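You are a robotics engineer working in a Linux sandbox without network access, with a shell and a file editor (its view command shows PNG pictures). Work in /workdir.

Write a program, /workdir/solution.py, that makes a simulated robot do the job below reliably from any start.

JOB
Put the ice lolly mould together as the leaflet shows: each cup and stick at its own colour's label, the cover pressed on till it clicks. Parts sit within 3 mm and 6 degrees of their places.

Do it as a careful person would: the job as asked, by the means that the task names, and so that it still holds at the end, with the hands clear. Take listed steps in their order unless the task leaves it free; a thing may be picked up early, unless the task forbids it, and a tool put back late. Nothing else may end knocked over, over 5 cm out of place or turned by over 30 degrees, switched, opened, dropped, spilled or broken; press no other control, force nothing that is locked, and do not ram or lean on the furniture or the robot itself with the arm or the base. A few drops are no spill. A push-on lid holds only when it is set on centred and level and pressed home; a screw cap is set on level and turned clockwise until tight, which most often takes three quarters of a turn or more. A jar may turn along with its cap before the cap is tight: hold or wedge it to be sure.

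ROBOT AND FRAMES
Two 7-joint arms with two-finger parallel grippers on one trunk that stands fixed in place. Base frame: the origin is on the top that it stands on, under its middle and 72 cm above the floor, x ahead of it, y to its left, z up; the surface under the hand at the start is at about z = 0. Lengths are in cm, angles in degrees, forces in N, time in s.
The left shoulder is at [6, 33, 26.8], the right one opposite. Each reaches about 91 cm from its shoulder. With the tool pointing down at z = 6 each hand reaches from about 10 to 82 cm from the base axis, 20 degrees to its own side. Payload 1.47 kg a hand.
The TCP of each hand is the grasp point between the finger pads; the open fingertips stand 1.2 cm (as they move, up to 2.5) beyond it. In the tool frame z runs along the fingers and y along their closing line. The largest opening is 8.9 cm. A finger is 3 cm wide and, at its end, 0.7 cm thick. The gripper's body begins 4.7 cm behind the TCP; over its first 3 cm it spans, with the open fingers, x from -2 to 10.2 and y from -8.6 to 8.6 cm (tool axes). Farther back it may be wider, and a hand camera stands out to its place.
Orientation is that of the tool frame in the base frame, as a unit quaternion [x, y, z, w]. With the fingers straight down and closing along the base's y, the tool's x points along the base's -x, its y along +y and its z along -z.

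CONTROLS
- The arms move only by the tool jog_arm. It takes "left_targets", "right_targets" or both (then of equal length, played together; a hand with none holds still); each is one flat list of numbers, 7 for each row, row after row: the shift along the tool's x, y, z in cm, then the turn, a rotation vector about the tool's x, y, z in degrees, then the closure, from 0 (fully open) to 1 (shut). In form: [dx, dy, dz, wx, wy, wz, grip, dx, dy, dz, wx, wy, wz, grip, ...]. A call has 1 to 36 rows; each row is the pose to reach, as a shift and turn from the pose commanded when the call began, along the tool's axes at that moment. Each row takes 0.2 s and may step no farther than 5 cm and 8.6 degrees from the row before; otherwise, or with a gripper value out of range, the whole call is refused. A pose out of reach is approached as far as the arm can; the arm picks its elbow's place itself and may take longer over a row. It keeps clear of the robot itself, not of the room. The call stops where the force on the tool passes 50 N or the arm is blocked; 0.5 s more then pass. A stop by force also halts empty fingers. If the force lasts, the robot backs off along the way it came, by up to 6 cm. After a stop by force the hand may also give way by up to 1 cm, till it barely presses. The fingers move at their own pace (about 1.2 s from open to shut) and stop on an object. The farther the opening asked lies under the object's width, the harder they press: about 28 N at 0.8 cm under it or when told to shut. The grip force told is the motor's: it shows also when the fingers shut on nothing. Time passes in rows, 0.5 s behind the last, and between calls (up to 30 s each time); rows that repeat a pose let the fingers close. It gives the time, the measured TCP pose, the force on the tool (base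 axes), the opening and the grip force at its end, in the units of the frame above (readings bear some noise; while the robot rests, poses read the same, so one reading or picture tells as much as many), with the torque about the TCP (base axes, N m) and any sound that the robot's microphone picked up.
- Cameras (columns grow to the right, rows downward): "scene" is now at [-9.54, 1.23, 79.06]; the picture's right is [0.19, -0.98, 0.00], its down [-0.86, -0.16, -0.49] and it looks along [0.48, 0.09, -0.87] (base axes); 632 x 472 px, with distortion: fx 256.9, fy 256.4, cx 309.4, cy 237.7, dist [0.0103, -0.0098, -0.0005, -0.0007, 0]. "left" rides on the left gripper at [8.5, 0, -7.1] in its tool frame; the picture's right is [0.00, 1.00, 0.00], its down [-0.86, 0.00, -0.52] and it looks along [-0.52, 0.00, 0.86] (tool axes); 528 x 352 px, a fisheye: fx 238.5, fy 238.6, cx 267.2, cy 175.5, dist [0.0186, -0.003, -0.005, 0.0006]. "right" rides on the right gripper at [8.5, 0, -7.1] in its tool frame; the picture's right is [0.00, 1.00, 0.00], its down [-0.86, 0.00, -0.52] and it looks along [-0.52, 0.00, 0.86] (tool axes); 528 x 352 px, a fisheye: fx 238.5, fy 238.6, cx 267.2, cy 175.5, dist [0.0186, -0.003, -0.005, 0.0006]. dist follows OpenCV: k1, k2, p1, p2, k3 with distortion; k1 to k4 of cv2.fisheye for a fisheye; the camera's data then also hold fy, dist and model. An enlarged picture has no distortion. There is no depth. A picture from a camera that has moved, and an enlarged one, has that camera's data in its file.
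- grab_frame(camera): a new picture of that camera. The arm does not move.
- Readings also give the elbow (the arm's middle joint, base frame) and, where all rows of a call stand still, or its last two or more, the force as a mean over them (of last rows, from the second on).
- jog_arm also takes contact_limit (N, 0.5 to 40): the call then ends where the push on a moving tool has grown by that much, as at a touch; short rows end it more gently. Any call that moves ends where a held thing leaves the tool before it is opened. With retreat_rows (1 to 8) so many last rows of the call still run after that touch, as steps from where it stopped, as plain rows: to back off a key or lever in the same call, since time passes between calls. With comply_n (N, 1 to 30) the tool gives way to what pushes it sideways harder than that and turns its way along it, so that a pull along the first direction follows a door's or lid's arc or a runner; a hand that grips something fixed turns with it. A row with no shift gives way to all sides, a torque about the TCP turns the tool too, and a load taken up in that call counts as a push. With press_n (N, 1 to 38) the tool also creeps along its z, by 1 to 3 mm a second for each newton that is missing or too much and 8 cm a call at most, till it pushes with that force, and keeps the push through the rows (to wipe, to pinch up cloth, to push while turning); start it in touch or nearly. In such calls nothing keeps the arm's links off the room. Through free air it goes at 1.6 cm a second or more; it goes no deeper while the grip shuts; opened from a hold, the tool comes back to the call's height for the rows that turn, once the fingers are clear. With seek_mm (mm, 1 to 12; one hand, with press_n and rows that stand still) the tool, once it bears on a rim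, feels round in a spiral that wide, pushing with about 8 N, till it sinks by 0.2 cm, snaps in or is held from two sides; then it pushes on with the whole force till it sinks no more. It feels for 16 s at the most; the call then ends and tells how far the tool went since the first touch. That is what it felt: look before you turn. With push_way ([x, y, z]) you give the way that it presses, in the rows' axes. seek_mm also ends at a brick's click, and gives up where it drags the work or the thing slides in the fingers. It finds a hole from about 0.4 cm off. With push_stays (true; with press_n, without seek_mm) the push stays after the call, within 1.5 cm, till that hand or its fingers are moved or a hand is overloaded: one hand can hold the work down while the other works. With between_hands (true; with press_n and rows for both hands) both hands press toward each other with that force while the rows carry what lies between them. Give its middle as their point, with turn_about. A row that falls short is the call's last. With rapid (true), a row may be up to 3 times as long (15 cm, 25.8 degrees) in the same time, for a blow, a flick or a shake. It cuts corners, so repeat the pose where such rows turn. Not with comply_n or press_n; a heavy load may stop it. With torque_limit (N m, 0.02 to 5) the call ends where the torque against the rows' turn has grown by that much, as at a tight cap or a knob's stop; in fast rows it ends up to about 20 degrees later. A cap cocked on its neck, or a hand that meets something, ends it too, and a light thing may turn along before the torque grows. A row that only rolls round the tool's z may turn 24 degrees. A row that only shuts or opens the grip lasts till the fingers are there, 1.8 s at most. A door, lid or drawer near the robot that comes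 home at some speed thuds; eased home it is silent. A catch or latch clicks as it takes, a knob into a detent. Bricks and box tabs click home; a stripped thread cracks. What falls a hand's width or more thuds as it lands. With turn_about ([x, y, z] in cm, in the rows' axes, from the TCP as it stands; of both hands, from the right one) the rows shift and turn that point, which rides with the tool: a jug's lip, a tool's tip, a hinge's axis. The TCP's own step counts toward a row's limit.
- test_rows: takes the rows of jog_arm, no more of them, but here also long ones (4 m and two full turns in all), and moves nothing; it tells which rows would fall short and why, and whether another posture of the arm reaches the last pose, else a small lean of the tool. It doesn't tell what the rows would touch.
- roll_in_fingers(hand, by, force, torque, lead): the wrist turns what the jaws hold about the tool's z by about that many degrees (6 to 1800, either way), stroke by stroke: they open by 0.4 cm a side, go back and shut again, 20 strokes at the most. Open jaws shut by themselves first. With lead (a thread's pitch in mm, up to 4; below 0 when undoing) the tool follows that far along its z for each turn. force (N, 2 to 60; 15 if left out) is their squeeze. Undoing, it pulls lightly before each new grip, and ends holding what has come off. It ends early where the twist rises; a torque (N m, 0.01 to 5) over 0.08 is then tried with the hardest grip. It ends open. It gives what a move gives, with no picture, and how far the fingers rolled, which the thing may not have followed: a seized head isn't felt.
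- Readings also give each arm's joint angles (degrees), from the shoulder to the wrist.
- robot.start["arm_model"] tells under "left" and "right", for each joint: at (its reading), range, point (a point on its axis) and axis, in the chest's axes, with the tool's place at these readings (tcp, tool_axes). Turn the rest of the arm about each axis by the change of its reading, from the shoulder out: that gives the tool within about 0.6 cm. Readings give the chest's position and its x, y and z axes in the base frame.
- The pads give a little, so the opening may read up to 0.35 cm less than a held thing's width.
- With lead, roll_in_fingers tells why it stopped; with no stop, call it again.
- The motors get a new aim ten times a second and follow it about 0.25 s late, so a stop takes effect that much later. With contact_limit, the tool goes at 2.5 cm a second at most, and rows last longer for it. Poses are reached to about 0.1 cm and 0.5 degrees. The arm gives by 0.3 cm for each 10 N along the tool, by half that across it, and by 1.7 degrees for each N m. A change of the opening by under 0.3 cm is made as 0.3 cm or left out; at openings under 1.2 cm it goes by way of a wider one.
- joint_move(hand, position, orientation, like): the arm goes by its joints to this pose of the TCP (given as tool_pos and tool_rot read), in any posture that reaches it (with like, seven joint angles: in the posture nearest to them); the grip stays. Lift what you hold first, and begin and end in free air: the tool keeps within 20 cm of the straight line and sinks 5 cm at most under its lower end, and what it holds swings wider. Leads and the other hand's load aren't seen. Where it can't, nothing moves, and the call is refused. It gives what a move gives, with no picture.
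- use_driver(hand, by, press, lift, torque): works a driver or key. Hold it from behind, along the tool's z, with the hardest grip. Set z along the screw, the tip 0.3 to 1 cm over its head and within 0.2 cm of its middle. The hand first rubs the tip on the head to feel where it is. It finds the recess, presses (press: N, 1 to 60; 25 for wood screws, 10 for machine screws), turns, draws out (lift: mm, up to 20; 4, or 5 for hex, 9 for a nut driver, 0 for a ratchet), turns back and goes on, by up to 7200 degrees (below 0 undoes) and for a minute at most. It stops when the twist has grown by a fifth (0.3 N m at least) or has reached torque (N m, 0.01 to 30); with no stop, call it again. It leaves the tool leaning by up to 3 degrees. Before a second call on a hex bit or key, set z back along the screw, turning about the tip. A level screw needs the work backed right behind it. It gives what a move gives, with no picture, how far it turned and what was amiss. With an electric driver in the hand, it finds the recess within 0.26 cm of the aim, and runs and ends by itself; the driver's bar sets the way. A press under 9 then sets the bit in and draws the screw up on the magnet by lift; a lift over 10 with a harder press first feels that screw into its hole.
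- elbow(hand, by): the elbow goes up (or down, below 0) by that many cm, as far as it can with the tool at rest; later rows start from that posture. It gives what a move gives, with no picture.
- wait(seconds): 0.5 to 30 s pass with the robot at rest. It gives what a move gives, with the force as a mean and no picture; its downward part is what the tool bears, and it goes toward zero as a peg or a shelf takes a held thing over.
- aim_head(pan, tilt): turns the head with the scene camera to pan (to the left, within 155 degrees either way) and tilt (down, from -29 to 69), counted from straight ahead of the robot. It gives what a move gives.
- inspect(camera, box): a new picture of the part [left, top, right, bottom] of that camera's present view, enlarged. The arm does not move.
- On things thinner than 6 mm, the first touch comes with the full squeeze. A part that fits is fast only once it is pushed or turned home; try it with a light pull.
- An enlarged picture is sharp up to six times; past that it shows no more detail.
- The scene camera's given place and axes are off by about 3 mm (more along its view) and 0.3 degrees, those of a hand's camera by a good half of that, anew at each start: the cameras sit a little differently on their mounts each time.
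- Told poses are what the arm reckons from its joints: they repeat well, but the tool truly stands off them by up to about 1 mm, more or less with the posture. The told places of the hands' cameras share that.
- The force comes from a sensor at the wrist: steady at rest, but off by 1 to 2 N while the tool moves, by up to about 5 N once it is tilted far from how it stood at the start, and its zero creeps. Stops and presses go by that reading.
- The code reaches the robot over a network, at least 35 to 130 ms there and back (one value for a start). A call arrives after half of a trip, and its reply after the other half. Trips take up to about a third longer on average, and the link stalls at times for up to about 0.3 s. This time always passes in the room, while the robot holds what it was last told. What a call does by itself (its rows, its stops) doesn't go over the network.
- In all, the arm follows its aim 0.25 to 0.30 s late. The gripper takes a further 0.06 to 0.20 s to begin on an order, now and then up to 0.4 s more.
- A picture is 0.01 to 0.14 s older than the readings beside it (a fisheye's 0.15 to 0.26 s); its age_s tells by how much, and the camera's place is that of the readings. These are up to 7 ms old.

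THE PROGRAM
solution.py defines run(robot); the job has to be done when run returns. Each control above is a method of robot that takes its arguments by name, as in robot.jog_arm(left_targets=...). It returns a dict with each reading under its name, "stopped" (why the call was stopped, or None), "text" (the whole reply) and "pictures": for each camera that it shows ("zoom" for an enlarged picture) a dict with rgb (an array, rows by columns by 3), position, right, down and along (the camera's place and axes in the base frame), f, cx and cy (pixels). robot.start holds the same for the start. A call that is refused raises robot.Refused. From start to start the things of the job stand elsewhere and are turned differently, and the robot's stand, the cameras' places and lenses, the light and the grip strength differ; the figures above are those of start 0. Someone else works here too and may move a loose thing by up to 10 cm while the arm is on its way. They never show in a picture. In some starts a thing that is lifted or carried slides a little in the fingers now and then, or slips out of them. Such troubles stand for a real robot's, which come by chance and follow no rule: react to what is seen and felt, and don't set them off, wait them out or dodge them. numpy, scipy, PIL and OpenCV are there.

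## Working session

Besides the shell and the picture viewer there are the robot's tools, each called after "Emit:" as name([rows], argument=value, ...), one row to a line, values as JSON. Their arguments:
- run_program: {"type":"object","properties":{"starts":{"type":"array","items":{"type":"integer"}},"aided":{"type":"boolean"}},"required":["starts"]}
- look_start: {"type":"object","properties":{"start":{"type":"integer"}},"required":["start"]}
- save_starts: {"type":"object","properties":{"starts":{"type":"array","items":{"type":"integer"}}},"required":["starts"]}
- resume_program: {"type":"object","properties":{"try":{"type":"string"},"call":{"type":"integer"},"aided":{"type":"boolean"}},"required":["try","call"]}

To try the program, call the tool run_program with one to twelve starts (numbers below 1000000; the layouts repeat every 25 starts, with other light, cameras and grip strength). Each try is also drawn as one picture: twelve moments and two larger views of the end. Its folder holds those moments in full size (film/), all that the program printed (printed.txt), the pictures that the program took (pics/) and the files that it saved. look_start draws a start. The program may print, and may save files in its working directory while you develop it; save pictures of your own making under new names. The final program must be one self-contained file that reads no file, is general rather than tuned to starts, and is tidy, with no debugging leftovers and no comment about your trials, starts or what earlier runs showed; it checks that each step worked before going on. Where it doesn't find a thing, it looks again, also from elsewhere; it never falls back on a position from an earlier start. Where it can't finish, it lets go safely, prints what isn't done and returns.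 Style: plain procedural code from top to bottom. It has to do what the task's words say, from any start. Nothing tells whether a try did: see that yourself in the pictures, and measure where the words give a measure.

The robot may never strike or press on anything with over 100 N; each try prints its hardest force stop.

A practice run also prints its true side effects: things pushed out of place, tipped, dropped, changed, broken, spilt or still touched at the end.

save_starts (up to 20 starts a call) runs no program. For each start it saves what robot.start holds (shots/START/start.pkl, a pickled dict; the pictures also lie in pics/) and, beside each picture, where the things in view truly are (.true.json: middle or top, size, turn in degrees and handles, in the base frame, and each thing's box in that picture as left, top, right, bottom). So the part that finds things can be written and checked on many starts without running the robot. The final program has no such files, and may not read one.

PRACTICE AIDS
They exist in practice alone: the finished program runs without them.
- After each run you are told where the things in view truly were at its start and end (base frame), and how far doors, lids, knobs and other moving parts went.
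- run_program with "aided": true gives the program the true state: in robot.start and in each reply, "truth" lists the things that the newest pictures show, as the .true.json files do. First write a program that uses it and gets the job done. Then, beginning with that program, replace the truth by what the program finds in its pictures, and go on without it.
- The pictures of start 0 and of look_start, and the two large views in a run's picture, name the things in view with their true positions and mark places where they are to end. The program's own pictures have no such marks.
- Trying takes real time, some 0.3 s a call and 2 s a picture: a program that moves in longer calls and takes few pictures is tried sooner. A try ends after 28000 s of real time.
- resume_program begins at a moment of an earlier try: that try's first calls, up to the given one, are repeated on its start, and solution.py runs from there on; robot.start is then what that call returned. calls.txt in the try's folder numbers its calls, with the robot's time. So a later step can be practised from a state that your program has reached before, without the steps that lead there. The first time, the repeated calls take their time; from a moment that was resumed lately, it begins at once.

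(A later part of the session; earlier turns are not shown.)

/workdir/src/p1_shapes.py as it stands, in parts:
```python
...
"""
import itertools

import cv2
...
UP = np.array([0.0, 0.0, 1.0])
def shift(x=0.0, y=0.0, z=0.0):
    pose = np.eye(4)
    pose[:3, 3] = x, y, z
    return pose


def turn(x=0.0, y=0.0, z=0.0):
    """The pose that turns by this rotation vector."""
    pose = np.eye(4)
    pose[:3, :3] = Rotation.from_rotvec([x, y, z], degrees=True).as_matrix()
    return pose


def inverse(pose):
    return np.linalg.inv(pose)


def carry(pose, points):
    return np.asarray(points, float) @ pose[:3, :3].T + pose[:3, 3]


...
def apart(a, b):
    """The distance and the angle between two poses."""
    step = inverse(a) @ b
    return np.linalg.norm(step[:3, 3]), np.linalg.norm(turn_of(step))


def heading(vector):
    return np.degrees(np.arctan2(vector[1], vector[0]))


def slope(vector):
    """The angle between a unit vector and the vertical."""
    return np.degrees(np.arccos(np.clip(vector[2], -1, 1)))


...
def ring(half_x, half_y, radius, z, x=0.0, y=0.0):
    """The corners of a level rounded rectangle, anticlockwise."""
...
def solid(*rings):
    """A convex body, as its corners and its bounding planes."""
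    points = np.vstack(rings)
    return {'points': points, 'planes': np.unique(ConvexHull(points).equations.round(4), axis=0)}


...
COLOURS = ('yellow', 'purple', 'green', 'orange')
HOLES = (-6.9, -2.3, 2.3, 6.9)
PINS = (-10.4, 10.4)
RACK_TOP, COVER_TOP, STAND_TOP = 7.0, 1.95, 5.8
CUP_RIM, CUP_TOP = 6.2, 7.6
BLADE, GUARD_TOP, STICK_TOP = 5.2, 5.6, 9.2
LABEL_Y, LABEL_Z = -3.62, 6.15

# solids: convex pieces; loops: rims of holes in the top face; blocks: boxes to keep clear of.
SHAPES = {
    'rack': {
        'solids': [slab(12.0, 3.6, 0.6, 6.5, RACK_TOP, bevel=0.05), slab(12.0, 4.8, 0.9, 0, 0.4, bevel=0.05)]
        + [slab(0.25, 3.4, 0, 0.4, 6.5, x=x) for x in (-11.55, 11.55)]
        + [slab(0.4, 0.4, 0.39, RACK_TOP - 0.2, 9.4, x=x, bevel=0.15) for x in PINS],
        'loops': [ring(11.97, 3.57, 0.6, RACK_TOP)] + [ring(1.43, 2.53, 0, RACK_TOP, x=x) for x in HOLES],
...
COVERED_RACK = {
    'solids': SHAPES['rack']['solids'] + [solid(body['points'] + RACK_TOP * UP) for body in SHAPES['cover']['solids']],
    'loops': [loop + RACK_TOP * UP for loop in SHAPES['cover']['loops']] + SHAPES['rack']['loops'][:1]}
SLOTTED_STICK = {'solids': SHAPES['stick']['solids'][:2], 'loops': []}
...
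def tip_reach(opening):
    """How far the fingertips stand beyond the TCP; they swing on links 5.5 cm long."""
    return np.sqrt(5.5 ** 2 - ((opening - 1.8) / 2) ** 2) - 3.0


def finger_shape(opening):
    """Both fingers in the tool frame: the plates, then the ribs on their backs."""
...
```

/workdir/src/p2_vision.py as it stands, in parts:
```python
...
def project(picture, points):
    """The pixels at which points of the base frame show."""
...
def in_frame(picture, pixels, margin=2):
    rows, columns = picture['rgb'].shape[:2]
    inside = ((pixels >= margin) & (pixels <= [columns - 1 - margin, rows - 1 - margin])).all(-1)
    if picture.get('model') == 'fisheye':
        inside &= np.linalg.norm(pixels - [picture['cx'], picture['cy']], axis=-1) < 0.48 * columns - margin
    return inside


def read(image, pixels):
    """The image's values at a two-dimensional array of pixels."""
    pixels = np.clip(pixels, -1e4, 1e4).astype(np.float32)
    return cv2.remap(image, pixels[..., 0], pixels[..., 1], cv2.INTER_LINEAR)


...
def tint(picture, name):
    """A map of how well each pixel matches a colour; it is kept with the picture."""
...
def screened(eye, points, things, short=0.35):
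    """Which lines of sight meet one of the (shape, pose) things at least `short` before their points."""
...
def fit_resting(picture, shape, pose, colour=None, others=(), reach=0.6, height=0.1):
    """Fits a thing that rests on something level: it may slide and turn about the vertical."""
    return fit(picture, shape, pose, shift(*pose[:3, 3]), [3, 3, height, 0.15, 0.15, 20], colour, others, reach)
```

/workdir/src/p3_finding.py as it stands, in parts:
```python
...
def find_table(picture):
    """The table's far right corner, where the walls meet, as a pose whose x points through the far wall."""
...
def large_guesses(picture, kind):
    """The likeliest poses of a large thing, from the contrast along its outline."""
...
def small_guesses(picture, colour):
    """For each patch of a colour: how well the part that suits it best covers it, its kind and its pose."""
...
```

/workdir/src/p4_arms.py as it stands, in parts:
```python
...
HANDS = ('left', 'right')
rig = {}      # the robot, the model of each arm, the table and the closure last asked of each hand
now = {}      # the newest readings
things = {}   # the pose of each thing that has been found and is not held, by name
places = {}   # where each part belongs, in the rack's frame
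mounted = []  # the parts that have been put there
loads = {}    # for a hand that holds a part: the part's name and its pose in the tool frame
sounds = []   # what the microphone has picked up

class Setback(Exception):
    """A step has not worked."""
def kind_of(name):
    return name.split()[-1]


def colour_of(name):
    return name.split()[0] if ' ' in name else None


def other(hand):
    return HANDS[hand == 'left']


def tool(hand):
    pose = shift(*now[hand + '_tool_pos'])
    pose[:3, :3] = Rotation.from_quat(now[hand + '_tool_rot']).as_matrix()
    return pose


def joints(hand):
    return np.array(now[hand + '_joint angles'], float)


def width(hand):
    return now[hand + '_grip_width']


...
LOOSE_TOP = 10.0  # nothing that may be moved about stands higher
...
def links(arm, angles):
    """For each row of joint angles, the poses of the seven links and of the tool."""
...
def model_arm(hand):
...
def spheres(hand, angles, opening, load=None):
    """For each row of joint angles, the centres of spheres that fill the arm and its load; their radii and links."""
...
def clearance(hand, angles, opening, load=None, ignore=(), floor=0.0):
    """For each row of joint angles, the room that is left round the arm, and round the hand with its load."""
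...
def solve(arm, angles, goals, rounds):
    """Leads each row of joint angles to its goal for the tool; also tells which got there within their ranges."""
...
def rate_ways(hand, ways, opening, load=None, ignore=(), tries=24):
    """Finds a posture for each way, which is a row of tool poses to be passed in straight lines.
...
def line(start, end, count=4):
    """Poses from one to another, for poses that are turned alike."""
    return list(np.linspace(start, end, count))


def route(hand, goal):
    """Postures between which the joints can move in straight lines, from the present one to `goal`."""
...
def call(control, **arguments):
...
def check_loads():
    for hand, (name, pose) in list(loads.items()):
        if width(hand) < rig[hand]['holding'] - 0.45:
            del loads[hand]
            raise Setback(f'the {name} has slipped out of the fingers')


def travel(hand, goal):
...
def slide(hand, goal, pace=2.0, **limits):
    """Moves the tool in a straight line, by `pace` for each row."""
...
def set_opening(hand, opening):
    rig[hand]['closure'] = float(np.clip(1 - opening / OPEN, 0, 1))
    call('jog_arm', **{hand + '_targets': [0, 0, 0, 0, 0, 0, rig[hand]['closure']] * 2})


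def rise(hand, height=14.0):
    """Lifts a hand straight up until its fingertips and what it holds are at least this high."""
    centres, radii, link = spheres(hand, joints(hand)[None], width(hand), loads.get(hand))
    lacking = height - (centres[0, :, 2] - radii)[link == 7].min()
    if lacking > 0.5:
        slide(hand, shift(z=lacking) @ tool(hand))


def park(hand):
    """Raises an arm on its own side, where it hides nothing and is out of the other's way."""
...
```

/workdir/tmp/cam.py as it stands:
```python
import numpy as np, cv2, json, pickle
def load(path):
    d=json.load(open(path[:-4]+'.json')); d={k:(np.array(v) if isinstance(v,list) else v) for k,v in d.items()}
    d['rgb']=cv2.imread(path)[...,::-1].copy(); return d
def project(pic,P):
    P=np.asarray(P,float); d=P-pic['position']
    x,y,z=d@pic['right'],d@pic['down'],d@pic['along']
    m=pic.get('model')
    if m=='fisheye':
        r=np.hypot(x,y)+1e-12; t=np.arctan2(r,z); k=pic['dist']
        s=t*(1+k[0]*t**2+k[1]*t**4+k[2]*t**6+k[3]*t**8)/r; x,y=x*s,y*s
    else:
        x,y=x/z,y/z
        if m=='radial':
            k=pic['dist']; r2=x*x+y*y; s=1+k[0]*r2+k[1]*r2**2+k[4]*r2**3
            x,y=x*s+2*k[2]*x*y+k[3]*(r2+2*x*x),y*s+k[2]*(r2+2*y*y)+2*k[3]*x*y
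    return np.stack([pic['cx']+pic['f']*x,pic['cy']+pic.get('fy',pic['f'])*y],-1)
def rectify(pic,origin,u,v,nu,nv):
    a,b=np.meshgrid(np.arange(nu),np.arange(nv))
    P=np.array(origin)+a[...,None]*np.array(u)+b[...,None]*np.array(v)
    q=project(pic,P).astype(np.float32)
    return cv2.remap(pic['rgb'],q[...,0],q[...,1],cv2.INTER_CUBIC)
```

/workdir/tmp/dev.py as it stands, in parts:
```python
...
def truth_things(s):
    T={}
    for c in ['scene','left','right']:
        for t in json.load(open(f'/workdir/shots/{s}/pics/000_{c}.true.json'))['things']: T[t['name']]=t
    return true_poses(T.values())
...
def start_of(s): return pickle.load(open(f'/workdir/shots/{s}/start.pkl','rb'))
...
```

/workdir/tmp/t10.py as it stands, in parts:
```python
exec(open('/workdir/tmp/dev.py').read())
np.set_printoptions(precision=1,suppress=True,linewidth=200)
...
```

```bash
cd /workdir; cat > src/p5_looking.py <<'E'

# ---------------------------------------------------------------- looking

DOWN = turn(x=180)
SURE = 0.55  # a thing is taken as seen when this share of its edges is found


def calibrate(hand):
    """How far a hand's camera is off its told place, from where it sees the fingers."""
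    fingers, share = fit(rig['lenses'][hand], finger_shape(width(hand)), tool(hand), tool(hand),
                         [0.3, 0.3, 0.3, 0.02, 0.02, 0.02], 'dark', reach=0.5)
    return (inverse(tool(hand)) @ fingers)[:3, 3] * (share > 0.25)


def take_picture(camera, centre=None, radius=0.0):
    """A new picture; with `centre`, an enlarged one of what lies within `radius` of it."""
    if centre is None:
        picture = dict(call('grab_frame', camera=camera)['pictures'][camera])
    else:
        lens = rig['lenses'][camera]
        if camera in HANDS:
            centre = carry(rig[camera]['tool'] @ inverse(tool(camera)), centre)
        size = np.array(lens['rgb'].shape[1::-1])
        half = min(lens['f'] * np.arctan2(radius, np.linalg.norm(centre - lens['position'])), size.min() / 2)
        half = half * (size / size.min() if camera == 'scene' else 1)
        middle = np.clip(project(lens, centre), half, size - half)
        box = np.r_[middle - half, middle + half].round().astype(int).tolist()
        picture = dict(call('inspect', camera=camera, box=box)['pictures']['zoom'])
    if camera in HANDS:
        picture['position'] = picture['position'] - tool(camera)[:3, :3] @ rig[camera]['offset']
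    return picture


def shape_of(name, pose):
    if name == 'rack' and 'cover' in mounted:
        return COVERED_RACK
    if kind_of(name) == 'stick' and slope(pose[:3, 2]) < 30:
        return SLOTTED_STICK
    return SHAPES[kind_of(name)]


def screens(name, pose):
    """The shapes and poses of all that may hide a thing which is at this pose."""
    poses = {other_name: other_pose for other_name, other_pose in things.items() if other_name != name}
    if name == 'rack':
        poses.update({part: pose @ places[part] for part in mounted})
        if 'cover' in mounted:
            del poses['cover']
    poses.update({part: tool(hand) @ held for hand, (part, held) in loads.items() if part != name})
    return ([(SHAPES[kind_of(part)], at) for part, at in poses.items() if np.linalg.norm(at[:2, 3] - pose[:2, 3]) < 30]
            + [(hand_shape(width(hand)), tool(hand)) for hand in HANDS if tool(hand)[2, 3] < 55])


def nearest_way_round(pose, like):
    """The parts look the same after half a turn about their own z."""
    return min(pose, pose @ turn(z=180), key=lambda option: apart(option, like)[1])


def note(name, pose):
    things[name] = pose
    if name == 'rack':
        things.update({part: pose @ places[part] for part in mounted})


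def refit(picture, name, pose, reach):
    return fit_resting(picture, shape_of(name, pose), pose, colour_of(name), screens(name, pose), reach)


def is_plausible(picture, name, pose):
    """Whether the thing would be on the table, and neither a drawing in the leaflet nor a part of the mould."""
    middle = carry(pose, SHAPES[kind_of(name)]['solids'][0]['points'].mean(0))
    x, y, _ = carry(inverse(rig['table']), middle)
    if not (-TABLE_SIZE[0] < x < 0 < y < TABLE_SIZE[1]):
        return False
    solids = [(SHAPES[kind_of(part)], things[part]) for part in ['leaflet'] + mounted * (name != 'rack')
              if part in things and part != name and colour_of(part) in (None, colour_of(name))]
    return not screened(picture['position'], middle[None], solids, -1.0)[0]


def locate(picture, name):
    """Seeks a thing all over a picture. Gives its likeliest pose and the share of its edges that show there."""
    if colour_of(name):
        starts = []
        for options in small_guesses(picture, colour_of(name)):
            least = max(0.3, options[0][0] - 0.12)
            starts += [pose for overlap, kind, pose in options if kind == kind_of(name) and overlap > least][:4]
    else:
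        starts = [pose for _, pose in large_guesses(picture, name)[:4]]
    if name in things:
        starts = [things[name]] + [nearest_way_round(pose, things[name]) for pose in starts]
    fits = [refit(picture, name, pose, 1.0) for pose in starts if is_plausible(picture, name, pose)]
    return max(fits, key=lambda result: result[1], default=(None, 0.0))


def sight(picture, name):
    """Finds a thing anew where it should show, and tells whether it still is about where it was."""
    pose, share = locate(picture, name)
    if share < SURE:
        lost.add(name)
        raise Setback(f'the {name} is not where it was')
    distance, angle = apart(pose, things[name])
    note(name, pose)
    return distance < 2.5 and angle < 20


def best_way(hand, ways, opening, load=None, ignore=()):
    """Of several ways, the cheapest: its cost, its number and the joint angles at its first pose."""
    costs, postures = rate_ways(hand, ways, opening, load, ignore)
    best = int(np.argmin(costs))
    return costs[best], best, postures[best]


def go_and_look(poses, hands):
    """Brings the hand that gets there most easily to one of these poses; gives that hand, if there is one."""
    ways = [[pose] for pose in poses]
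    hand = min(hands, key=lambda hand: best_way(hand, ways, width(hand), loads.get(hand), [other(hand)])[0])
    if other(hand) not in loads:
        park(other(hand))
    cost, _, posture = best_way(hand, ways, width(hand), loads.get(hand))
    if np.isfinite(cost):
        travel(hand, posture)
        return hand


def survey(needed):
    """Looks over the table for all loose things, and then from other places till the needed one is found."""
    for hand in HANDS:
        if hand not in loads:
            park(hand)
    held = [name for name, _ in loads.values()]
    sought, shares = [name for name in ['rack'] + PARTS if name not in mounted + held], {}

    def examine(picture):
        for name in sought:
            pose, share = locate(picture, name)
            if share > shares.get(name, SURE):
                shares[name] = share
                note(name, pose)
                lost.discard(name)

    for y in (25, 55, 85):
        examine(take_picture('scene', carry(rig['table'], [-40, y, 3]), 32))
    last = things[needed][:2, 3] if needed in things else np.zeros(2)
    spots = [carry(rig['table'], [x, y, 28]) for x in (-32, -55) for y in (20, 45, 70, 95)]
    for spot in sorted(spots, key=lambda spot: np.linalg.norm(spot[:2] - last)):
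        if needed not in shares:
            hand = go_and_look([shift(*spot) @ turn(z=yaw) @ DOWN for yaw in range(0, 360, 45)], list(loads) or HANDS)
            if hand:
                examine(take_picture(hand))
    if needed not in shares:
        raise Setback(f'the {needed} is nowhere to be seen')


def read_labels(picture):
    """Notes where each part belongs, if the picture shows the four labels."""
    rack = things['rack']
    side = np.sign(carry(inverse(rack), picture['position'])[1])
    spots = carry(rack, [[(hole + x, side * LABEL_Y, LABEL_Z + z) for x in np.linspace(-1.4, 1.4, 9)
                          for z in (-0.3, 0, 0.3)] for hole in HOLES])
    pixels = project(picture, spots)
    matches = {colour: (read(tint(picture, colour), pixels) * in_frame(picture, pixels)).mean(1) for colour in COLOURS}
    order = max(itertools.permutations(COLOURS), key=lambda order: sum(matches[c][k] for k, c in enumerate(order)))
    if sorted(matches[colour][k] for k, colour in enumerate(order))[1] > 0.4:
        places['cover'] = shift(z=RACK_TOP)
        for colour, hole in zip(order, HOLES):
            places[colour + ' cup'] = shift(hole, 0, RACK_TOP - CUP_RIM)
            places[colour + ' stick'] = shift(hole, 0, RACK_TOP + COVER_TOP - BLADE)


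def find_places():
    """The labels are on one long side of the rack: tries the head's camera, then a hand's from either side."""
    picture = take_picture('scene', things['rack'][:3, 3] + 5 * UP, 14)
    sight(picture, 'rack')
    read_labels(picture)
    near = np.sign(carry(inverse(things['rack']), picture['position'])[1])
    for side in (-near, near):
        if not places:
            poses = [things['rack'] @ shift(y=side * LABEL_Y) @ turn(z=90 * side + yaw) @ shift(out, 0, 20) @ DOWN
                     for yaw in (-20, 0, 20) for out in (1, 4)]
            hand = go_and_look(poses, HANDS)
            if hand:
                picture = take_picture(hand)
                sight(picture, 'rack')
                read_labels(picture)
    if not places:
        raise Setback('the labels cannot be read')
E
cat > src/p6_task.py <<'E'

# ---------------------------------------------------------------- handling the parts

# How each kind of part is held from above: across what width, how far down the fingertips go, and turned by what.
GRIPS = {'cup': (5.5, 6.5, 0), 'cover': (5.6, 0.8, 0), 'stick': (1.0, 6.2, 90)}
# The height of a part's foot while it is carried, and just before it goes into its place.
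CARRY, HOVER = 14.5, {'cup': 9.0, 'cover': 10.6, 'stick': 10.0}
PLAY, TOUCH = 2.0, 3.0


def top_grips(kind):
    """Ways to hold a part by its top, as (cost, width, pose of the tool in the part's frame)."""
    across, tips, yaw = GRIPS[kind]
    return [(lean / 5, across, shift(z=tips + lean / 45) @ turn(z=yaw + flip) @ DOWN @ turn(y=-lean)
             @ shift(z=-tip_reach(across))) for lean in (0, 20) for flip in (0, 180)]


def foot_grips(name):
    """Ways to pick up a part that is not upright from above, so that its top stays free for the other hand."""
    pose = things[name]
    axis = int(abs(pose[2, 1]) < 0.5)
    across = {'cup': (2.45, 4.45), 'cover': (5.6, 5.6), 'stick': (0.3, 1.3)}[kind_of(name)][axis]
    x, y, z = carry(pose, [6, 0, 1.5] if name == 'cover' else [0, 0, 2.5])
    tips = shift(x, y, max(z - 1.2, 0.3)) @ turn(z=heading(pose[:3, axis]) + 90)
    return [(lean / 5, across, inverse(pose) @ tips @ turn(z=flip) @ DOWN @ turn(y=-lean)
             @ shift(z=-tip_reach(across) - lean / 40)) for lean in (0, 20) for flip in (0, 180)]


def is_upright(pose):
    return slope(pose[:3, 2]) < 35


def plan_placing(hand, name, grip, ignore=()):
    """The cost, the part's final pose and the first posture of the way to look at the rack and put the part in."""
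    seats, ways = [], []
    for flip, side in itertools.product((0, 180), (-9, 9)):
        seat = things['rack'] @ places[name] @ turn(z=flip)
        over = shift(z=CARRY - seat[2, 3]) @ seat @ grip
        beside = things['rack'] @ shift(z=CARRY) @ turn(z=flip) @ grip @ shift(y=side)
        seats.append(seat)
        ways.append(line(beside, over, 3)[:-1] + line(over, seat @ grip, 3))
    cost, best, posture = best_way(hand, ways, GRIPS[kind_of(name)][0] + PLAY, (name, inverse(grip)),
                                   ['rack', name, *mounted, *ignore])
    return cost, seats[best], posture


def plan_picking(hand, name, grips, ignore=()):
    """For each grip, its cost and the posture from which the hand goes down to it."""
    goals = [things[name] @ grip for _, _, grip in grips]
    ways = [line(shift(z=CARRY - 1) @ goal, goal) for goal in goals]
    costs, postures = rate_ways(hand, ways, grips[0][1] + PLAY, ignore=[name, *ignore])
    return costs + [cost for cost, _, _ in grips], postures


def close_on(hand, name, pose, across):
    """Shuts the fingers on a part that is at this pose, and makes sure that they hold it."""
    set_opening(hand, across - 1.0)
    if not across - 0.45 < width(hand) < across + 0.4:
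        found = width(hand)
        set_opening(hand, max(across, found) + PLAY)
        raise Setback(f'the fingers closed to {found} cm on the {name}')
    rig[hand]['holding'] = width(hand)
    loads[hand] = name, inverse(tool(hand)) @ pose


def let_go(hand):
    name, held = loads.pop(hand)
    things[name] = tool(hand) @ held
    set_opening(hand, width(hand) + PLAY)


def pick_up(name):
    upright = is_upright(things[name])
    grips = top_grips(kind_of(name)) if upright else foot_grips(name)
    options = []
    for hand in HANDS:
        placer = hand if upright else other(hand)
        placing = [plan_placing(placer, name, grip, [other(placer)])[0] for _, _, grip in top_grips(kind_of(name))[::2]]
        placing = np.repeat(placing, 2) if upright else np.full(len(grips), min(placing))
        options.append(((plan_picking(hand, name, grips, [other(hand)])[0] + placing).min(), hand, placing))
    _, hand, placing = min(options, key=lambda option: option[0])
    park(other(hand))
    costs, postures = plan_picking(hand, name, grips)
    best = int(np.argmin(costs + placing))
    if not np.isfinite((costs + placing)[best]):
        lost.add(name)
        raise Setback(f'neither hand can get at the {name}')
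    _, across, grip = grips[best]
    travel(hand, postures[best])
    set_opening(hand, across + PLAY)
    if not sight(take_picture(hand), name):
        raise Setback(f'the {name} has been moved')
    goal = things[name] @ grip
    slide(hand, shift(z=max(LOOSE_TOP + 3 - goal[2, 3], 4)) @ goal)
    pose, share = refit(take_picture(hand), name, things[name], 0.5)
    if share < SURE:
        raise Setback(f'the {name} has been moved')
    things[name], goal = pose, pose @ grip
    slide(hand, shift(z=tool(hand)[2, 3] - goal[2, 3]) @ goal)
    slide(hand, goal, 0.5, contact_limit=TOUCH)
    if apart(tool(hand), goal)[0] > 0.4:
        raise Setback(f'the fingers met something on their way to the {name}')
    close_on(hand, name, pose, across)
    del things[name]
    rise(hand, CARRY)


def check_grip(picture, hand):
    """Measures how a part sits in the fingers; it can only slide and turn between their flats."""
    name, held = loads[hand]
    pose, shape = tool(hand) @ held, SHAPES[kind_of(name)]
    fits = [fit(picture, shape, tool(hand) @ shift(z=slid) @ held, tool(hand) @ shift(z=1.5), [1, 0.1, 1, 0.5, 10, 1.5],
                colour_of(name), [(hand_shape(width(hand)), tool(hand))], 0.5) for slid in (0, 0.8)]
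    pose, share = max(fits, key=lambda result: result[1])
    if share > 0.4:
        loads[hand] = name, inverse(tool(hand)) @ pose


def hand_over(giver):
    """Turns a part over in the air and passes it to the other hand, which takes it by its top."""
    taker, (name, held), random = other(giver), loads[giver], rig['random']
    grips = top_grips(kind_of(name))[:2]
    across = grips[0][1]
    spots = [shift(*random.uniform([22, -18, 20], [42, 18, 28])) @ turn(z=random.uniform(0, 360))
             @ turn(y=random.uniform(-40, 40)) for _ in range(80)]
    giving, postures = rate_ways(giver, [line(spot @ inverse(held), spot @ inverse(held) @ shift(z=-6), 2)
                                         for spot in spots], width(giver), loads[giver], [taker], 8)

    def approaches(spot):
        return [line(spot @ grip @ shift(z=-7), spot @ grip, 3) for _, _, grip in grips]

    taking = rate_ways(taker, [way for spot in spots for way in approaches(spot)], across + PLAY, None, [giver], 8)[0]
    costs = giving + taking.reshape(-1, 2).min(1)
    best = np.argmin(costs)
    if not np.isfinite(costs[best]):
        raise Setback(f'the hands find no place to pass the {name}')
    park(taker)
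    travel(giver, postures[best])
    set_opening(taker, across + PLAY)
    cost, best, posture = best_way(taker, approaches(tool(giver) @ held), across + PLAY)
    if not np.isfinite(cost):
        raise Setback(f'the {taker} hand cannot get at the {name}')
    travel(taker, posture)
    pose = tool(giver) @ held
    picture, hands = take_picture(taker, carry(pose, [0, 0, 5]), 8), [(hand_shape(width(h)), tool(h)) for h in HANDS]
    for reach in (1.2, 0.4):
        pose, share = fit(picture, SHAPES[kind_of(name)], pose, tool(giver) @ shift(z=1.5), [0.7, 0.2, 0.7, 1, 10, 2],
                          colour_of(name), hands, reach)
    if share < SURE:
        raise Setback(f'the {taker} hand does not see the {name}')
    loads[giver], goal = (name, inverse(tool(giver)) @ pose), pose @ grips[best][2]
    slide(taker, goal @ shift(z=-4))
    slide(taker, goal, 0.5, contact_limit=TOUCH)
    if apart(tool(taker), goal)[0] > 0.6:
        slide(taker, tool(taker) @ shift(z=-6))
        raise Setback(f'the {taker} hand was stopped on its way to the {name}')
    close_on(taker, name, pose, across)
    del loads[giver]
    set_opening(giver, width(giver) + PLAY)
    slide(giver, tool(giver) @ shift(z=-6))


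def put_in(hand):
    """Takes the held part to its place and lowers it till it bears on something."""
    name = loads[hand][0]
    kind = kind_of(name)
    park(other(hand))
    cost, seat, posture = plan_placing(hand, name, inverse(loads[hand][1]))
    if not np.isfinite(cost):
        set_down(hand)
        raise Setback(f'the {hand} hand cannot bring the {name} to its place')
    travel(hand, posture)
    picture = take_picture(hand)
    check_grip(picture, hand)
    if not sight(picture, 'rack'):
        raise Setback('the rack has been moved')

    def tool_at(height):
        goal = nearest_way_round(things['rack'] @ places[name], seat)
        return shift(z=height - goal[2, 3]) @ goal @ inverse(loads[hand][1])

    slide(hand, tool_at(CARRY))
    slide(hand, tool_at(HOVER[kind]), 0.5, contact_limit=TOUCH)
    if kind != 'cover':
        picture = take_picture(hand, carry(seat, [0, 0, 9]), 9)
        check_grip(picture, hand)
        pose, share = refit(picture, 'rack', things['rack'], 0.4)
        if share < SURE:
            raise Setback('the rack has been moved')
        note('rack', pose)
        slide(hand, tool_at(HOVER[kind]))
    slide(hand, tool_at(seat[2, 3] - 0.2), 0.3, contact_limit=TOUCH)
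    lacking = (tool(hand) @ loads[hand][1])[2, 3] - seat[2, 3]
    if lacking > 1.2:
        raise Setback(f'the {name} stopped {lacking:.1f} cm short of its place')
    let_go(hand)
    rise(hand, CARRY)
    return hand


def set_down(hand):
    """Sets the held part on a free patch of the table."""
    name, held = loads[hand]
    rise(hand, CARRY)
    here = tool(hand)
    goals = [shift(x - here[0, 3], y - here[1, 3]) @ here
             for x, y, _ in carry(rig['table'], [(x, y, 0) for x in range(-60, -20, 6) for y in range(15, 106, 6)])]
    centres, _, link = spheres(hand, joints(hand)[None], width(hand), loads[hand])
    drop = centres[0, link == 7, 2].min()
    taken = np.vstack([carry(pose, [(x, 0, 0) for x in ((0,) if colour_of(part) else (-12, -6, 0, 6, 12))])
                       for part, pose in things.items()])
    goals = [goal for goal in goals if np.linalg.norm(taken[:, :2] - goal[:2, 3], axis=1).min() > 12]
    cost, best, posture = best_way(hand, [line(goal, shift(z=1 - drop) @ goal, 3) for goal in goals] or [[here] * 3],
                                   width(hand), loads[hand])
    if np.isfinite(cost):
        travel(hand, posture)
    slide(hand, shift(z=-drop - 1) @ tool(hand), 0.5, contact_limit=TOUCH)
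    let_go(hand)
    lost.add(name)
    rise(hand)


def look_at_place(name):
    """Brings a hand over a part's place; gives that hand."""
    seat = things['rack'] @ places[name]
    hand = go_and_look([seat @ shift(z=CARRY - 4) @ grip for _, _, grip in top_grips(kind_of(name))], HANDS)
    if not hand:
        raise Setback(f'no hand gets over the place of the {name}')
    return hand


def press_cover(hand):
    """Presses on the middle of the cover with the shut fingers, harder and harder, till it clicks."""
    set_opening(hand, 0)
    top = nearest_way_round(things['rack'] @ shift(z=RACK_TOP + COVER_TOP + tip_reach(0)) @ DOWN, tool(hand))
    slide(hand, shift(z=3) @ top)
    slide(hand, shift(z=-0.3) @ top, 0.3, contact_limit=TOUCH)
    if abs(tool(hand)[2, 3] - top[2, 3] - 0.3) < 1.0:
        for _ in range(10):
            if has_clicked() or slide(hand, shift(z=-0.25) @ tool(hand))['stopped']:
                break
    rise(hand, CARRY)


def has_clicked():
    return any('snap' in sound or 'click' in sound for sound in sounds)


def check_place(picture, name):
    """Measures whether a part sits in its place."""
    rack, share = refit(picture, 'rack', things['rack'], 0.5)
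    if share < SURE:
        lost.update(('rack', name))
        raise Setback('the rack has been moved')
    note('rack', rack)
    seat = rack @ places[name]
    pose, share = fit(picture, shape_of(name, seat), seat, seat @ shift(z=6 * (name != 'cover')),
                      [0.3, 0.3, 0.3, 3, 3, 5], colour_of(name), screens(name, seat), 0.6)
    distance, angle = apart(pose @ shift(z=4.5), seat @ shift(z=4.5))
    if share < 0.45 or distance > 0.4 or angle > 6:
        things[name] = pose
        lost.update([name] * (share < 0.45))
        raise Setback(f'the {name} does not sit in its place')


def is_about_in_place(name):
    seat = things['rack'] @ places[name]
    distance, angle = apart(nearest_way_round(things[name], seat) @ shift(z=4.5), seat @ shift(z=4.5))
    return distance < 0.9 and angle < 10


def mount(name):
    """One attempt to bring a part to its place, from whatever state an earlier attempt has left."""
    for needed in ['rack'] + [name] * (not loads):
        if needed in lost or needed not in things:
            survey(needed)
    if not loads and is_about_in_place(name):
        hand = look_at_place(name)
    else:
        if not loads:
            pick_up(name)
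        for hand, (_, held) in list(loads.items()):
            if not is_upright(DOWN @ held):
                hand_over(hand)
        hand = put_in(*loads)
    if name == 'cover' and not has_clicked():
        press_cover(hand)
        if not has_clicked():
            raise Setback('the cover has not clicked')
    check_place(take_picture(hand, carry(things['rack'] @ places[name], [0, 0, 5]), 13), name)
    mounted.append(name)
    note('rack', things['rack'])


def persist(step, *arguments):
    """Tries a step again after a setback, with the hands lifted clear."""
    for _ in range(9):
        try:
            return step(*arguments)
        except Setback as setback:
            print(f'Trying again: {setback}.')
        for hand in HANDS:
            with contextlib.suppress(Setback):
                rise(hand, CARRY)
    return step(*arguments)


def get_bearings():
    if 'rack' in lost or not lost:
        survey('rack')
    find_places()


def run(robot):
    now.update(robot.start)
    rig.update(robot=robot, random=np.random.default_rng(0), lenses=dict(robot.start['pictures']))
    for hand in HANDS:
        rig[hand] = model_arm(hand)
        rig[hand].update(closure=0.0, offset=calibrate(hand))
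    overview = dict(rig['lenses']['scene'])
    rig['table'] = find_table(overview)
    things['leaflet'] = locate(overview, 'leaflet')[0]
    try:
        persist(get_bearings)
        for name in PARTS:
            persist(mount, name)
    except Setback as setback:
        print(f'Giving up: {setback}. Not in place:', ', '.join(name for name in PARTS if name not in mounted))
    for hand in HANDS:
        with contextlib.suppress(Setback):
            if hand in loads:
                set_down(hand)
            park(hand)
E
python - <<'E'
p='/workdir/src/p1_shapes.py'; s=open(p).read()
s=s.replace("import itertools\n","import contextlib\nimport itertools\n")
s=s.replace("LABEL_Y, LABEL_Z = -3.62, 6.15\n","LABEL_Y, LABEL_Z = 3.62, 6.15\nTABLE_SIZE = (80.0, 120.0)\n")
s=s.replace("HOLES = (","PARTS = [colour + ' cup' for colour in COLOURS] + ['cover'] + [colour + ' stick' for colour in COLOURS]\nHOLES = (")
s+='''

def hand_shape(opening):
    """All of a hand that its own camera has to look past: the fingers, their links and the palm."""
    tip, gap = tip_reach(opening), opening / 2
    arms = [solid(ring(1.3, 1.2, 0, tip - 3.0, y=side * (gap + 1.3)), ring(1.3, 1.8, 0, tip - 6, y=side * (gap + 2.4)),
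                  ring(1.3, 2.5, 0, -7, y=side * (gap / 2 + 3))) for side in (-1, 1)]
    return {'loops': [], 'solids': finger_shape(opening)['solids'] + arms + [solid(ring(2.3, 5, 0, -4.7), ring(3.7, 4, 0, -15))]}
'''
open(p,'w').write(s)
p='/workdir/src/p4_arms.py'; s=open(p).read()
s=s.replace("sounds = []","lost = set()  # the things that are no longer where they were last seen\nsounds = []")
s=s.replace("""            del loads[hand]
""","""            del loads[hand]
            lost.add(name)
""")
open(p,'w').write(s)
E
cat > build.sh <<'E'
#!/bin/sh
# build.sh [dev-wrapper ...] : concatenates the sources into solution.py
cd /workdir
{ first=1; for f in src/p[0-9]*.py "$@"; do [ $first = 1 ] || echo; first=0; cat $f; done; } > solution.py
python -c "import ast;ast.parse(open('solution.py').read())" && wc -l solution.py
E
chmod +x build.sh; cat runs/009_start1/printed.txt | grep -i -m3 'truth' | cut -c1-300; grep -n "truth" solution.py | head; cat shots/0/pics/000_scene.true.json | head -c 900
```

```text
dict_keys(['stopped', 'text', 'time_s', 'left_tool_pos', 'left_tool_rot', 'left_wrist_force', 'left_torque', 'left_grip_width', 'left_gripper_force', 'left_joint angles', 'left_elbow', 'right_tool_pos', 'right_tool_rot', 'right_wrist_force', 'right_torque', 'right_grip_width', 'right_gripper_force',
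   truth {'name': 'green lolly stick', 'centre': [38.0, 7.5, 8.4], 'size': [2.8, 4.8, 9.2], 'yaw': -93.0, 'tilt': 0, 'foot_top_z': [3.8, 13.0]}
   truth {'name': 'leaflet', 'centre': [62.3, 11.4, 13.3], 'size': [42.0, 19.3, 26.5], 'yaw': -91.0, 'tilt': 0, 'foot_top_z': [0.0, 26.5]}
33:def truth(r):
34:    return {t['name']: t for t in r['truth']} if isinstance(r['truth'], list) else r['truth']
90:    t=truth(S['r']).get(name); print('   truth',t); return t
{"time_s": 0.0, "things": [{"name": "ice lolly rack", "centre": [39.6, 9.4, 4.7], "size": [24.0, 9.6, 9.4], "yaw": -15.0, "tilt": 0, "foot_top_z": [0.0, 9.4], "box": [287, 184, 338, 254]}, {"name": "orange lolly cup", "centre": [30.8, 51.3, 3.8], "size": [3.3, 5.5, 7.6], "yaw": 3.0, "tilt": 0, "foot_top_z": [0.0, 7.6], "box": [177, 208, 201, 227]}, {"name": "orange lolly stick", "centre": [49.6, -16.6, 5.2], "size": [2.8, 4.8, 9.2], "yaw": -85.0, "tilt": 0, "foot_top_z": [0.6, 9.8], "box": [387, 193, 396, 212]}, {"name": "green lolly cup", "centre": [35.7, 40.4, 3.8], "size": [3.3, 5.5, 7.6], "yaw": 168.0, "tilt": 0, "foot_top_z": [0.0, 7.6], "box": [213, 200, 234, 222]}, {"name": "green lolly stick", "centre": [26.2, -8.2, 1.6], "size": [2.8, 4.8, 9.2], "yaw": 28.0, "tilt": 104, "foot_top_z": [-0.9, 4.1], "box": [352, 250, 367, 277]}, {"name": "purple lolly cup", "centre": [26.6, 35.5, 
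```

```bash
cd /workdir; cat > tmp/fake.py <<'E'
exec(open('/workdir/tmp/dev.py').read())
np.set_printoptions(precision=1,suppress=True,linewidth=200)
def put(hand,q):
    p=links(rig[hand],q[None])[0,7]
    now[hand+'_joint angles']=list(q); now[hand+'_tool_pos']=list(p[:3,3]); now[hand+'_tool_rot']=Rotation.from_matrix(p[:3,:3]).as_quat()
stat={'calls':0,'room':9}
def travel(hand,goal):
    r=route(hand,goal); put(hand,goal); stat['calls']+=sum(1+int((np.abs(b-a)/[45,45,45,45,70,70,180]).max()) for a,b in zip(r,r[1:]))
    if len(r)>3: print('   long route',hand,len(r))
def slide(hand,goal,pace=2,**k):
    q=joints(hand)[None]; a=tool(hand)
    for g in np.linspace(a,goal,4)[1:] if apart(a,goal)[1]<3 else [goal]:
        u,_,vt=np.linalg.svd(g[:3,:3]); g=g.copy(); g[:3,:3]=u@vt
        q,ok=solve(rig[hand],q,g[None],10)
    if not ok[0]: print('   slide not ok',hand,q,goal[:3,3])
    put(hand,q[0]); stat['calls']+=1
    room=clearance(hand,q,width(hand))[0][0]
    if room<0: print('   arm room',hand,room)
    return {'stopped':None}
def set_opening(hand,w): now[hand+'_grip_width']=max(w,0)
_close=close_on
def close_on(hand,name,pose,across):
    now[hand+'_grip_width']=across; rig[hand]['holding']=across; loads[hand]=name,inverse(tool(hand))@pose
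    log.append(f"{name}:{hand[0]}{slope(-tool(hand)[:3,2]):.0f}")
take_picture=lambda *a:None
sight=lambda p,n:True
refit=lambda p,n,pose,r:(pose,1)
check_grip=lambda p,h:None
fit=lambda p,s,pose,*a:(pose,1)
check_place=lambda p,n:None
has_clicked=lambda:True
def survey(n): lost.discard(n)
for s in [int(a) for a in sys.argv[1:]] or range(25):
    st=start_of(s); now.clear(); now.update(st); things.clear(); things.update({k:v for k,v in truth_things(s).items() if k!='stand'}); loads.clear(); mounted.clear(); lost.clear()
    rig.update(random=np.random.default_rng(0),table=find_table(st['pictures']['scene']))
    for h in HANDS: rig[h]=model_arm(h)
    places['cover']=shift(z=7)
    for c,x in zip(('orange','green','purple','yellow'),HOLES): places[c+' cup']=shift(x,0,.8); places[c+' stick']=shift(x,0,3.75)
    log=[]; t0=time.time(); stat['calls']=0
    for h in HANDS: park(h)
    for side in (-1,1):
        poses=[things['rack'] @ shift(y=side * LABEL_Y) @ turn(z=90 * side + yaw) @ shift(out, 0, 20) @ DOWN for yaw in (-20, 0, 20) for out in (1, 4)]
        log.append(str(go_and_look(poses,HANDS)))
    for n in PARTS:
        if n not in things: print('   unknown',n); continue
        try: persist(mount,n)
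        except Setback as e: print('   FAIL',n,e); loads.clear()
    print(s,' '.join(log).replace(' cup','C').replace(' stick','S'),stat['calls'],round(time.time()-t0),flush=True)
E
(OMP_NUM_THREADS=1 timeout 570 python tmp/fake.py 0 1 2 3 4 5 6 7 8 9 10 11 12 > tmp/f1.txt 2>&1 &) ; OMP_NUM_THREADS=1 timeout 570 python tmp/fake.py 13 14 15 16 17 18 19 20 21 22 23 24 > tmp/f2.txt 2>&1; sleep 5; cat tmp/f1.txt tmp/f2.txt | uniq -c | cut -c1-220
```

```text
      1 Trying again: the left hand cannot get at the green stick.
      1    long route right 4
      1 0 left left yellowC:l0 purpleC:l0 greenC:l0 orangeC:l0 cover:l20 yellowS:l0 purpleS:l20 greenS:r0 greenS:l21 orangeS:l0 132 10
      6 Trying again: the left hand cannot get at the purple stick.
      3 Trying again: the right arm finds no free way.
      1    FAIL purple stick the right arm finds no free way
      9 Trying again: the right arm finds no free way.
      1    FAIL green stick the right arm finds no free way
      9 Trying again: the right arm finds no free way.
      1    long route right 4
      1 1 left left yellowC:l0 purpleC:l0 greenC:l0 orangeC:l0 cover:l0 yellowS:l0 purpleS:r0 purpleS:l9 orangeS:l0 125 49
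      1    long route right 4
      1 2 left left yellowC:l0 purpleC:l0 greenC:l0 orangeC:l20 cover:l0 yellowS:l0 purpleS:r0 greenS:r0 greenS:l20 orangeS:l0 131 9
      1 3 left left yellowC:l0 purpleC:l0 greenC:l0 orangeC:l0 cover:l0 yellowS:l0 purpleS:l0 greenS:l0 orangeS:l0 115 7
      1    long route right 4
      1 4 left left yellowC:l0 purpleC:l0 greenC:l0 orangeC:l20 cover:l0 yellowS:l0 purpleS:l0 greenS:l0 orangeS:l0 115 7
      1    long route right 4
      1 5 right right yellowC:l0 purpleC:l0 greenC:l0 orangeC:l20 cover:l0 yellowS:l0 purpleS:r0 purpleS:l37 greenS:l0 orangeS:l0 134 9
      9 Trying again: neither hand can get at the cover.
      1    FAIL cover neither hand can get at the cover
      9 Trying again: neither hand can get at the yellow stick.
      1    FAIL yellow stick neither hand can get at the yellow stick
      1    unknown purple stick
      9 Trying again: neither hand can get at the orange stick.
      1    FAIL orange stick neither hand can get at the orange stick
      1 6 left left yellowC:l0 purpleC:l0 greenC:l0 orangeC:l0 greenS:l0 71 18
      9 Trying again: neither hand can get at the yellow cup.
      1    FAIL yellow cup neither hand can get at the yellow cup
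      1    slide not ok left [[64.7 52.9 -0.5 37.5  0.4 89.7 27.4]] [ 35.4 -28.8  23.2]
      1 13 left left purpleC:l0 greenC:l0 orangeC:l0 cover:l0 yellowS:l0 purpleS:r0 purpleS:l15 greenS:l0 orangeS:r0 121 14
      1 14 left left yellowC:l0 purpleC:l0 greenC:l0 orangeC:l0 cover:l0 yellowS:r0 purpleS:r0 greenS:r0 orangeS:r0 116 7
      3    long route right 4
      1 15 left left yellowC:l0 purpleC:l0 greenC:l0 orangeC:l0 cover:r20 yellowS:r0 purpleS:l0 greenS:l0 orangeS:l0 129 8
      1 16 left left yellowC:l0 purpleC:l0 greenC:l0 orangeC:l0 cover:l0 yellowS:l0 purpleS:r0 purpleS:l36 greenS:l0 orangeS:l0 125 8
      1    arm room right -4.350151750714895
      1 17 left left yellowC:l0 purpleC:l0 greenC:l0 orangeC:l0 cover:l0 yellowS:l0 purpleS:r0 purpleS:l40 greenS:l0 orangeS:l0 126 8
      1 18 left left yellowC:l0 purpleC:l20 greenC:l0 orangeC:l0 cover:l0 yellowS:l0 purpleS:l0 greenS:l0 orangeS:l0 114 7
      1 19 right right yellowC:l0 purpleC:l0 greenC:l0 orangeC:l0 cover:l0 yellowS:r0 purpleS:r0 purpleS:l19 greenS:l0 orangeS:r0 orangeS:l19 139 9
      1 20 left left yellowC:l0 purpleC:l0 greenC:l0 orangeC:l20 cover:l0 yellowS:r0 purpleS:r0 purpleS:l23 greenS:l0 orangeS:r0 131 9
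      1    long route right 4
      1 21 left left yellowC:l0 purpleC:l0 greenC:l0 orangeC:l0 cover:l0 yellowS:l0 purpleS:r0 purpleS:l21 greenS:l0 orangeS:l0 132 8
      9 Trying again: neither hand can get at the orange stick.
      1    FAIL orange stick neither hand can get at the orange stick
      1 22 left left yellowC:l0 purpleC:l0 greenC:l0 orangeC:l0 cover:l0 yellowS:r0 purpleS:r0 greenS:r0 107 11
      1    arm room right -4.31899153357849
      1 23 left left yellowC:l0 purpleC:l0 greenC:l0 orangeC:l0 cover:l0 yellowS:l0 purpleS:r0 purpleS:l40 greenS:l0 orangeS:l0 126 8
      1 24 left left yellowC:l0 purpleC:l0 greenC:l0 orangeC:l0 cover:l0 yellowS:l0 purpleS:r0 purpleS:l31 greenS:l0 orangeS:l0 127 8
```

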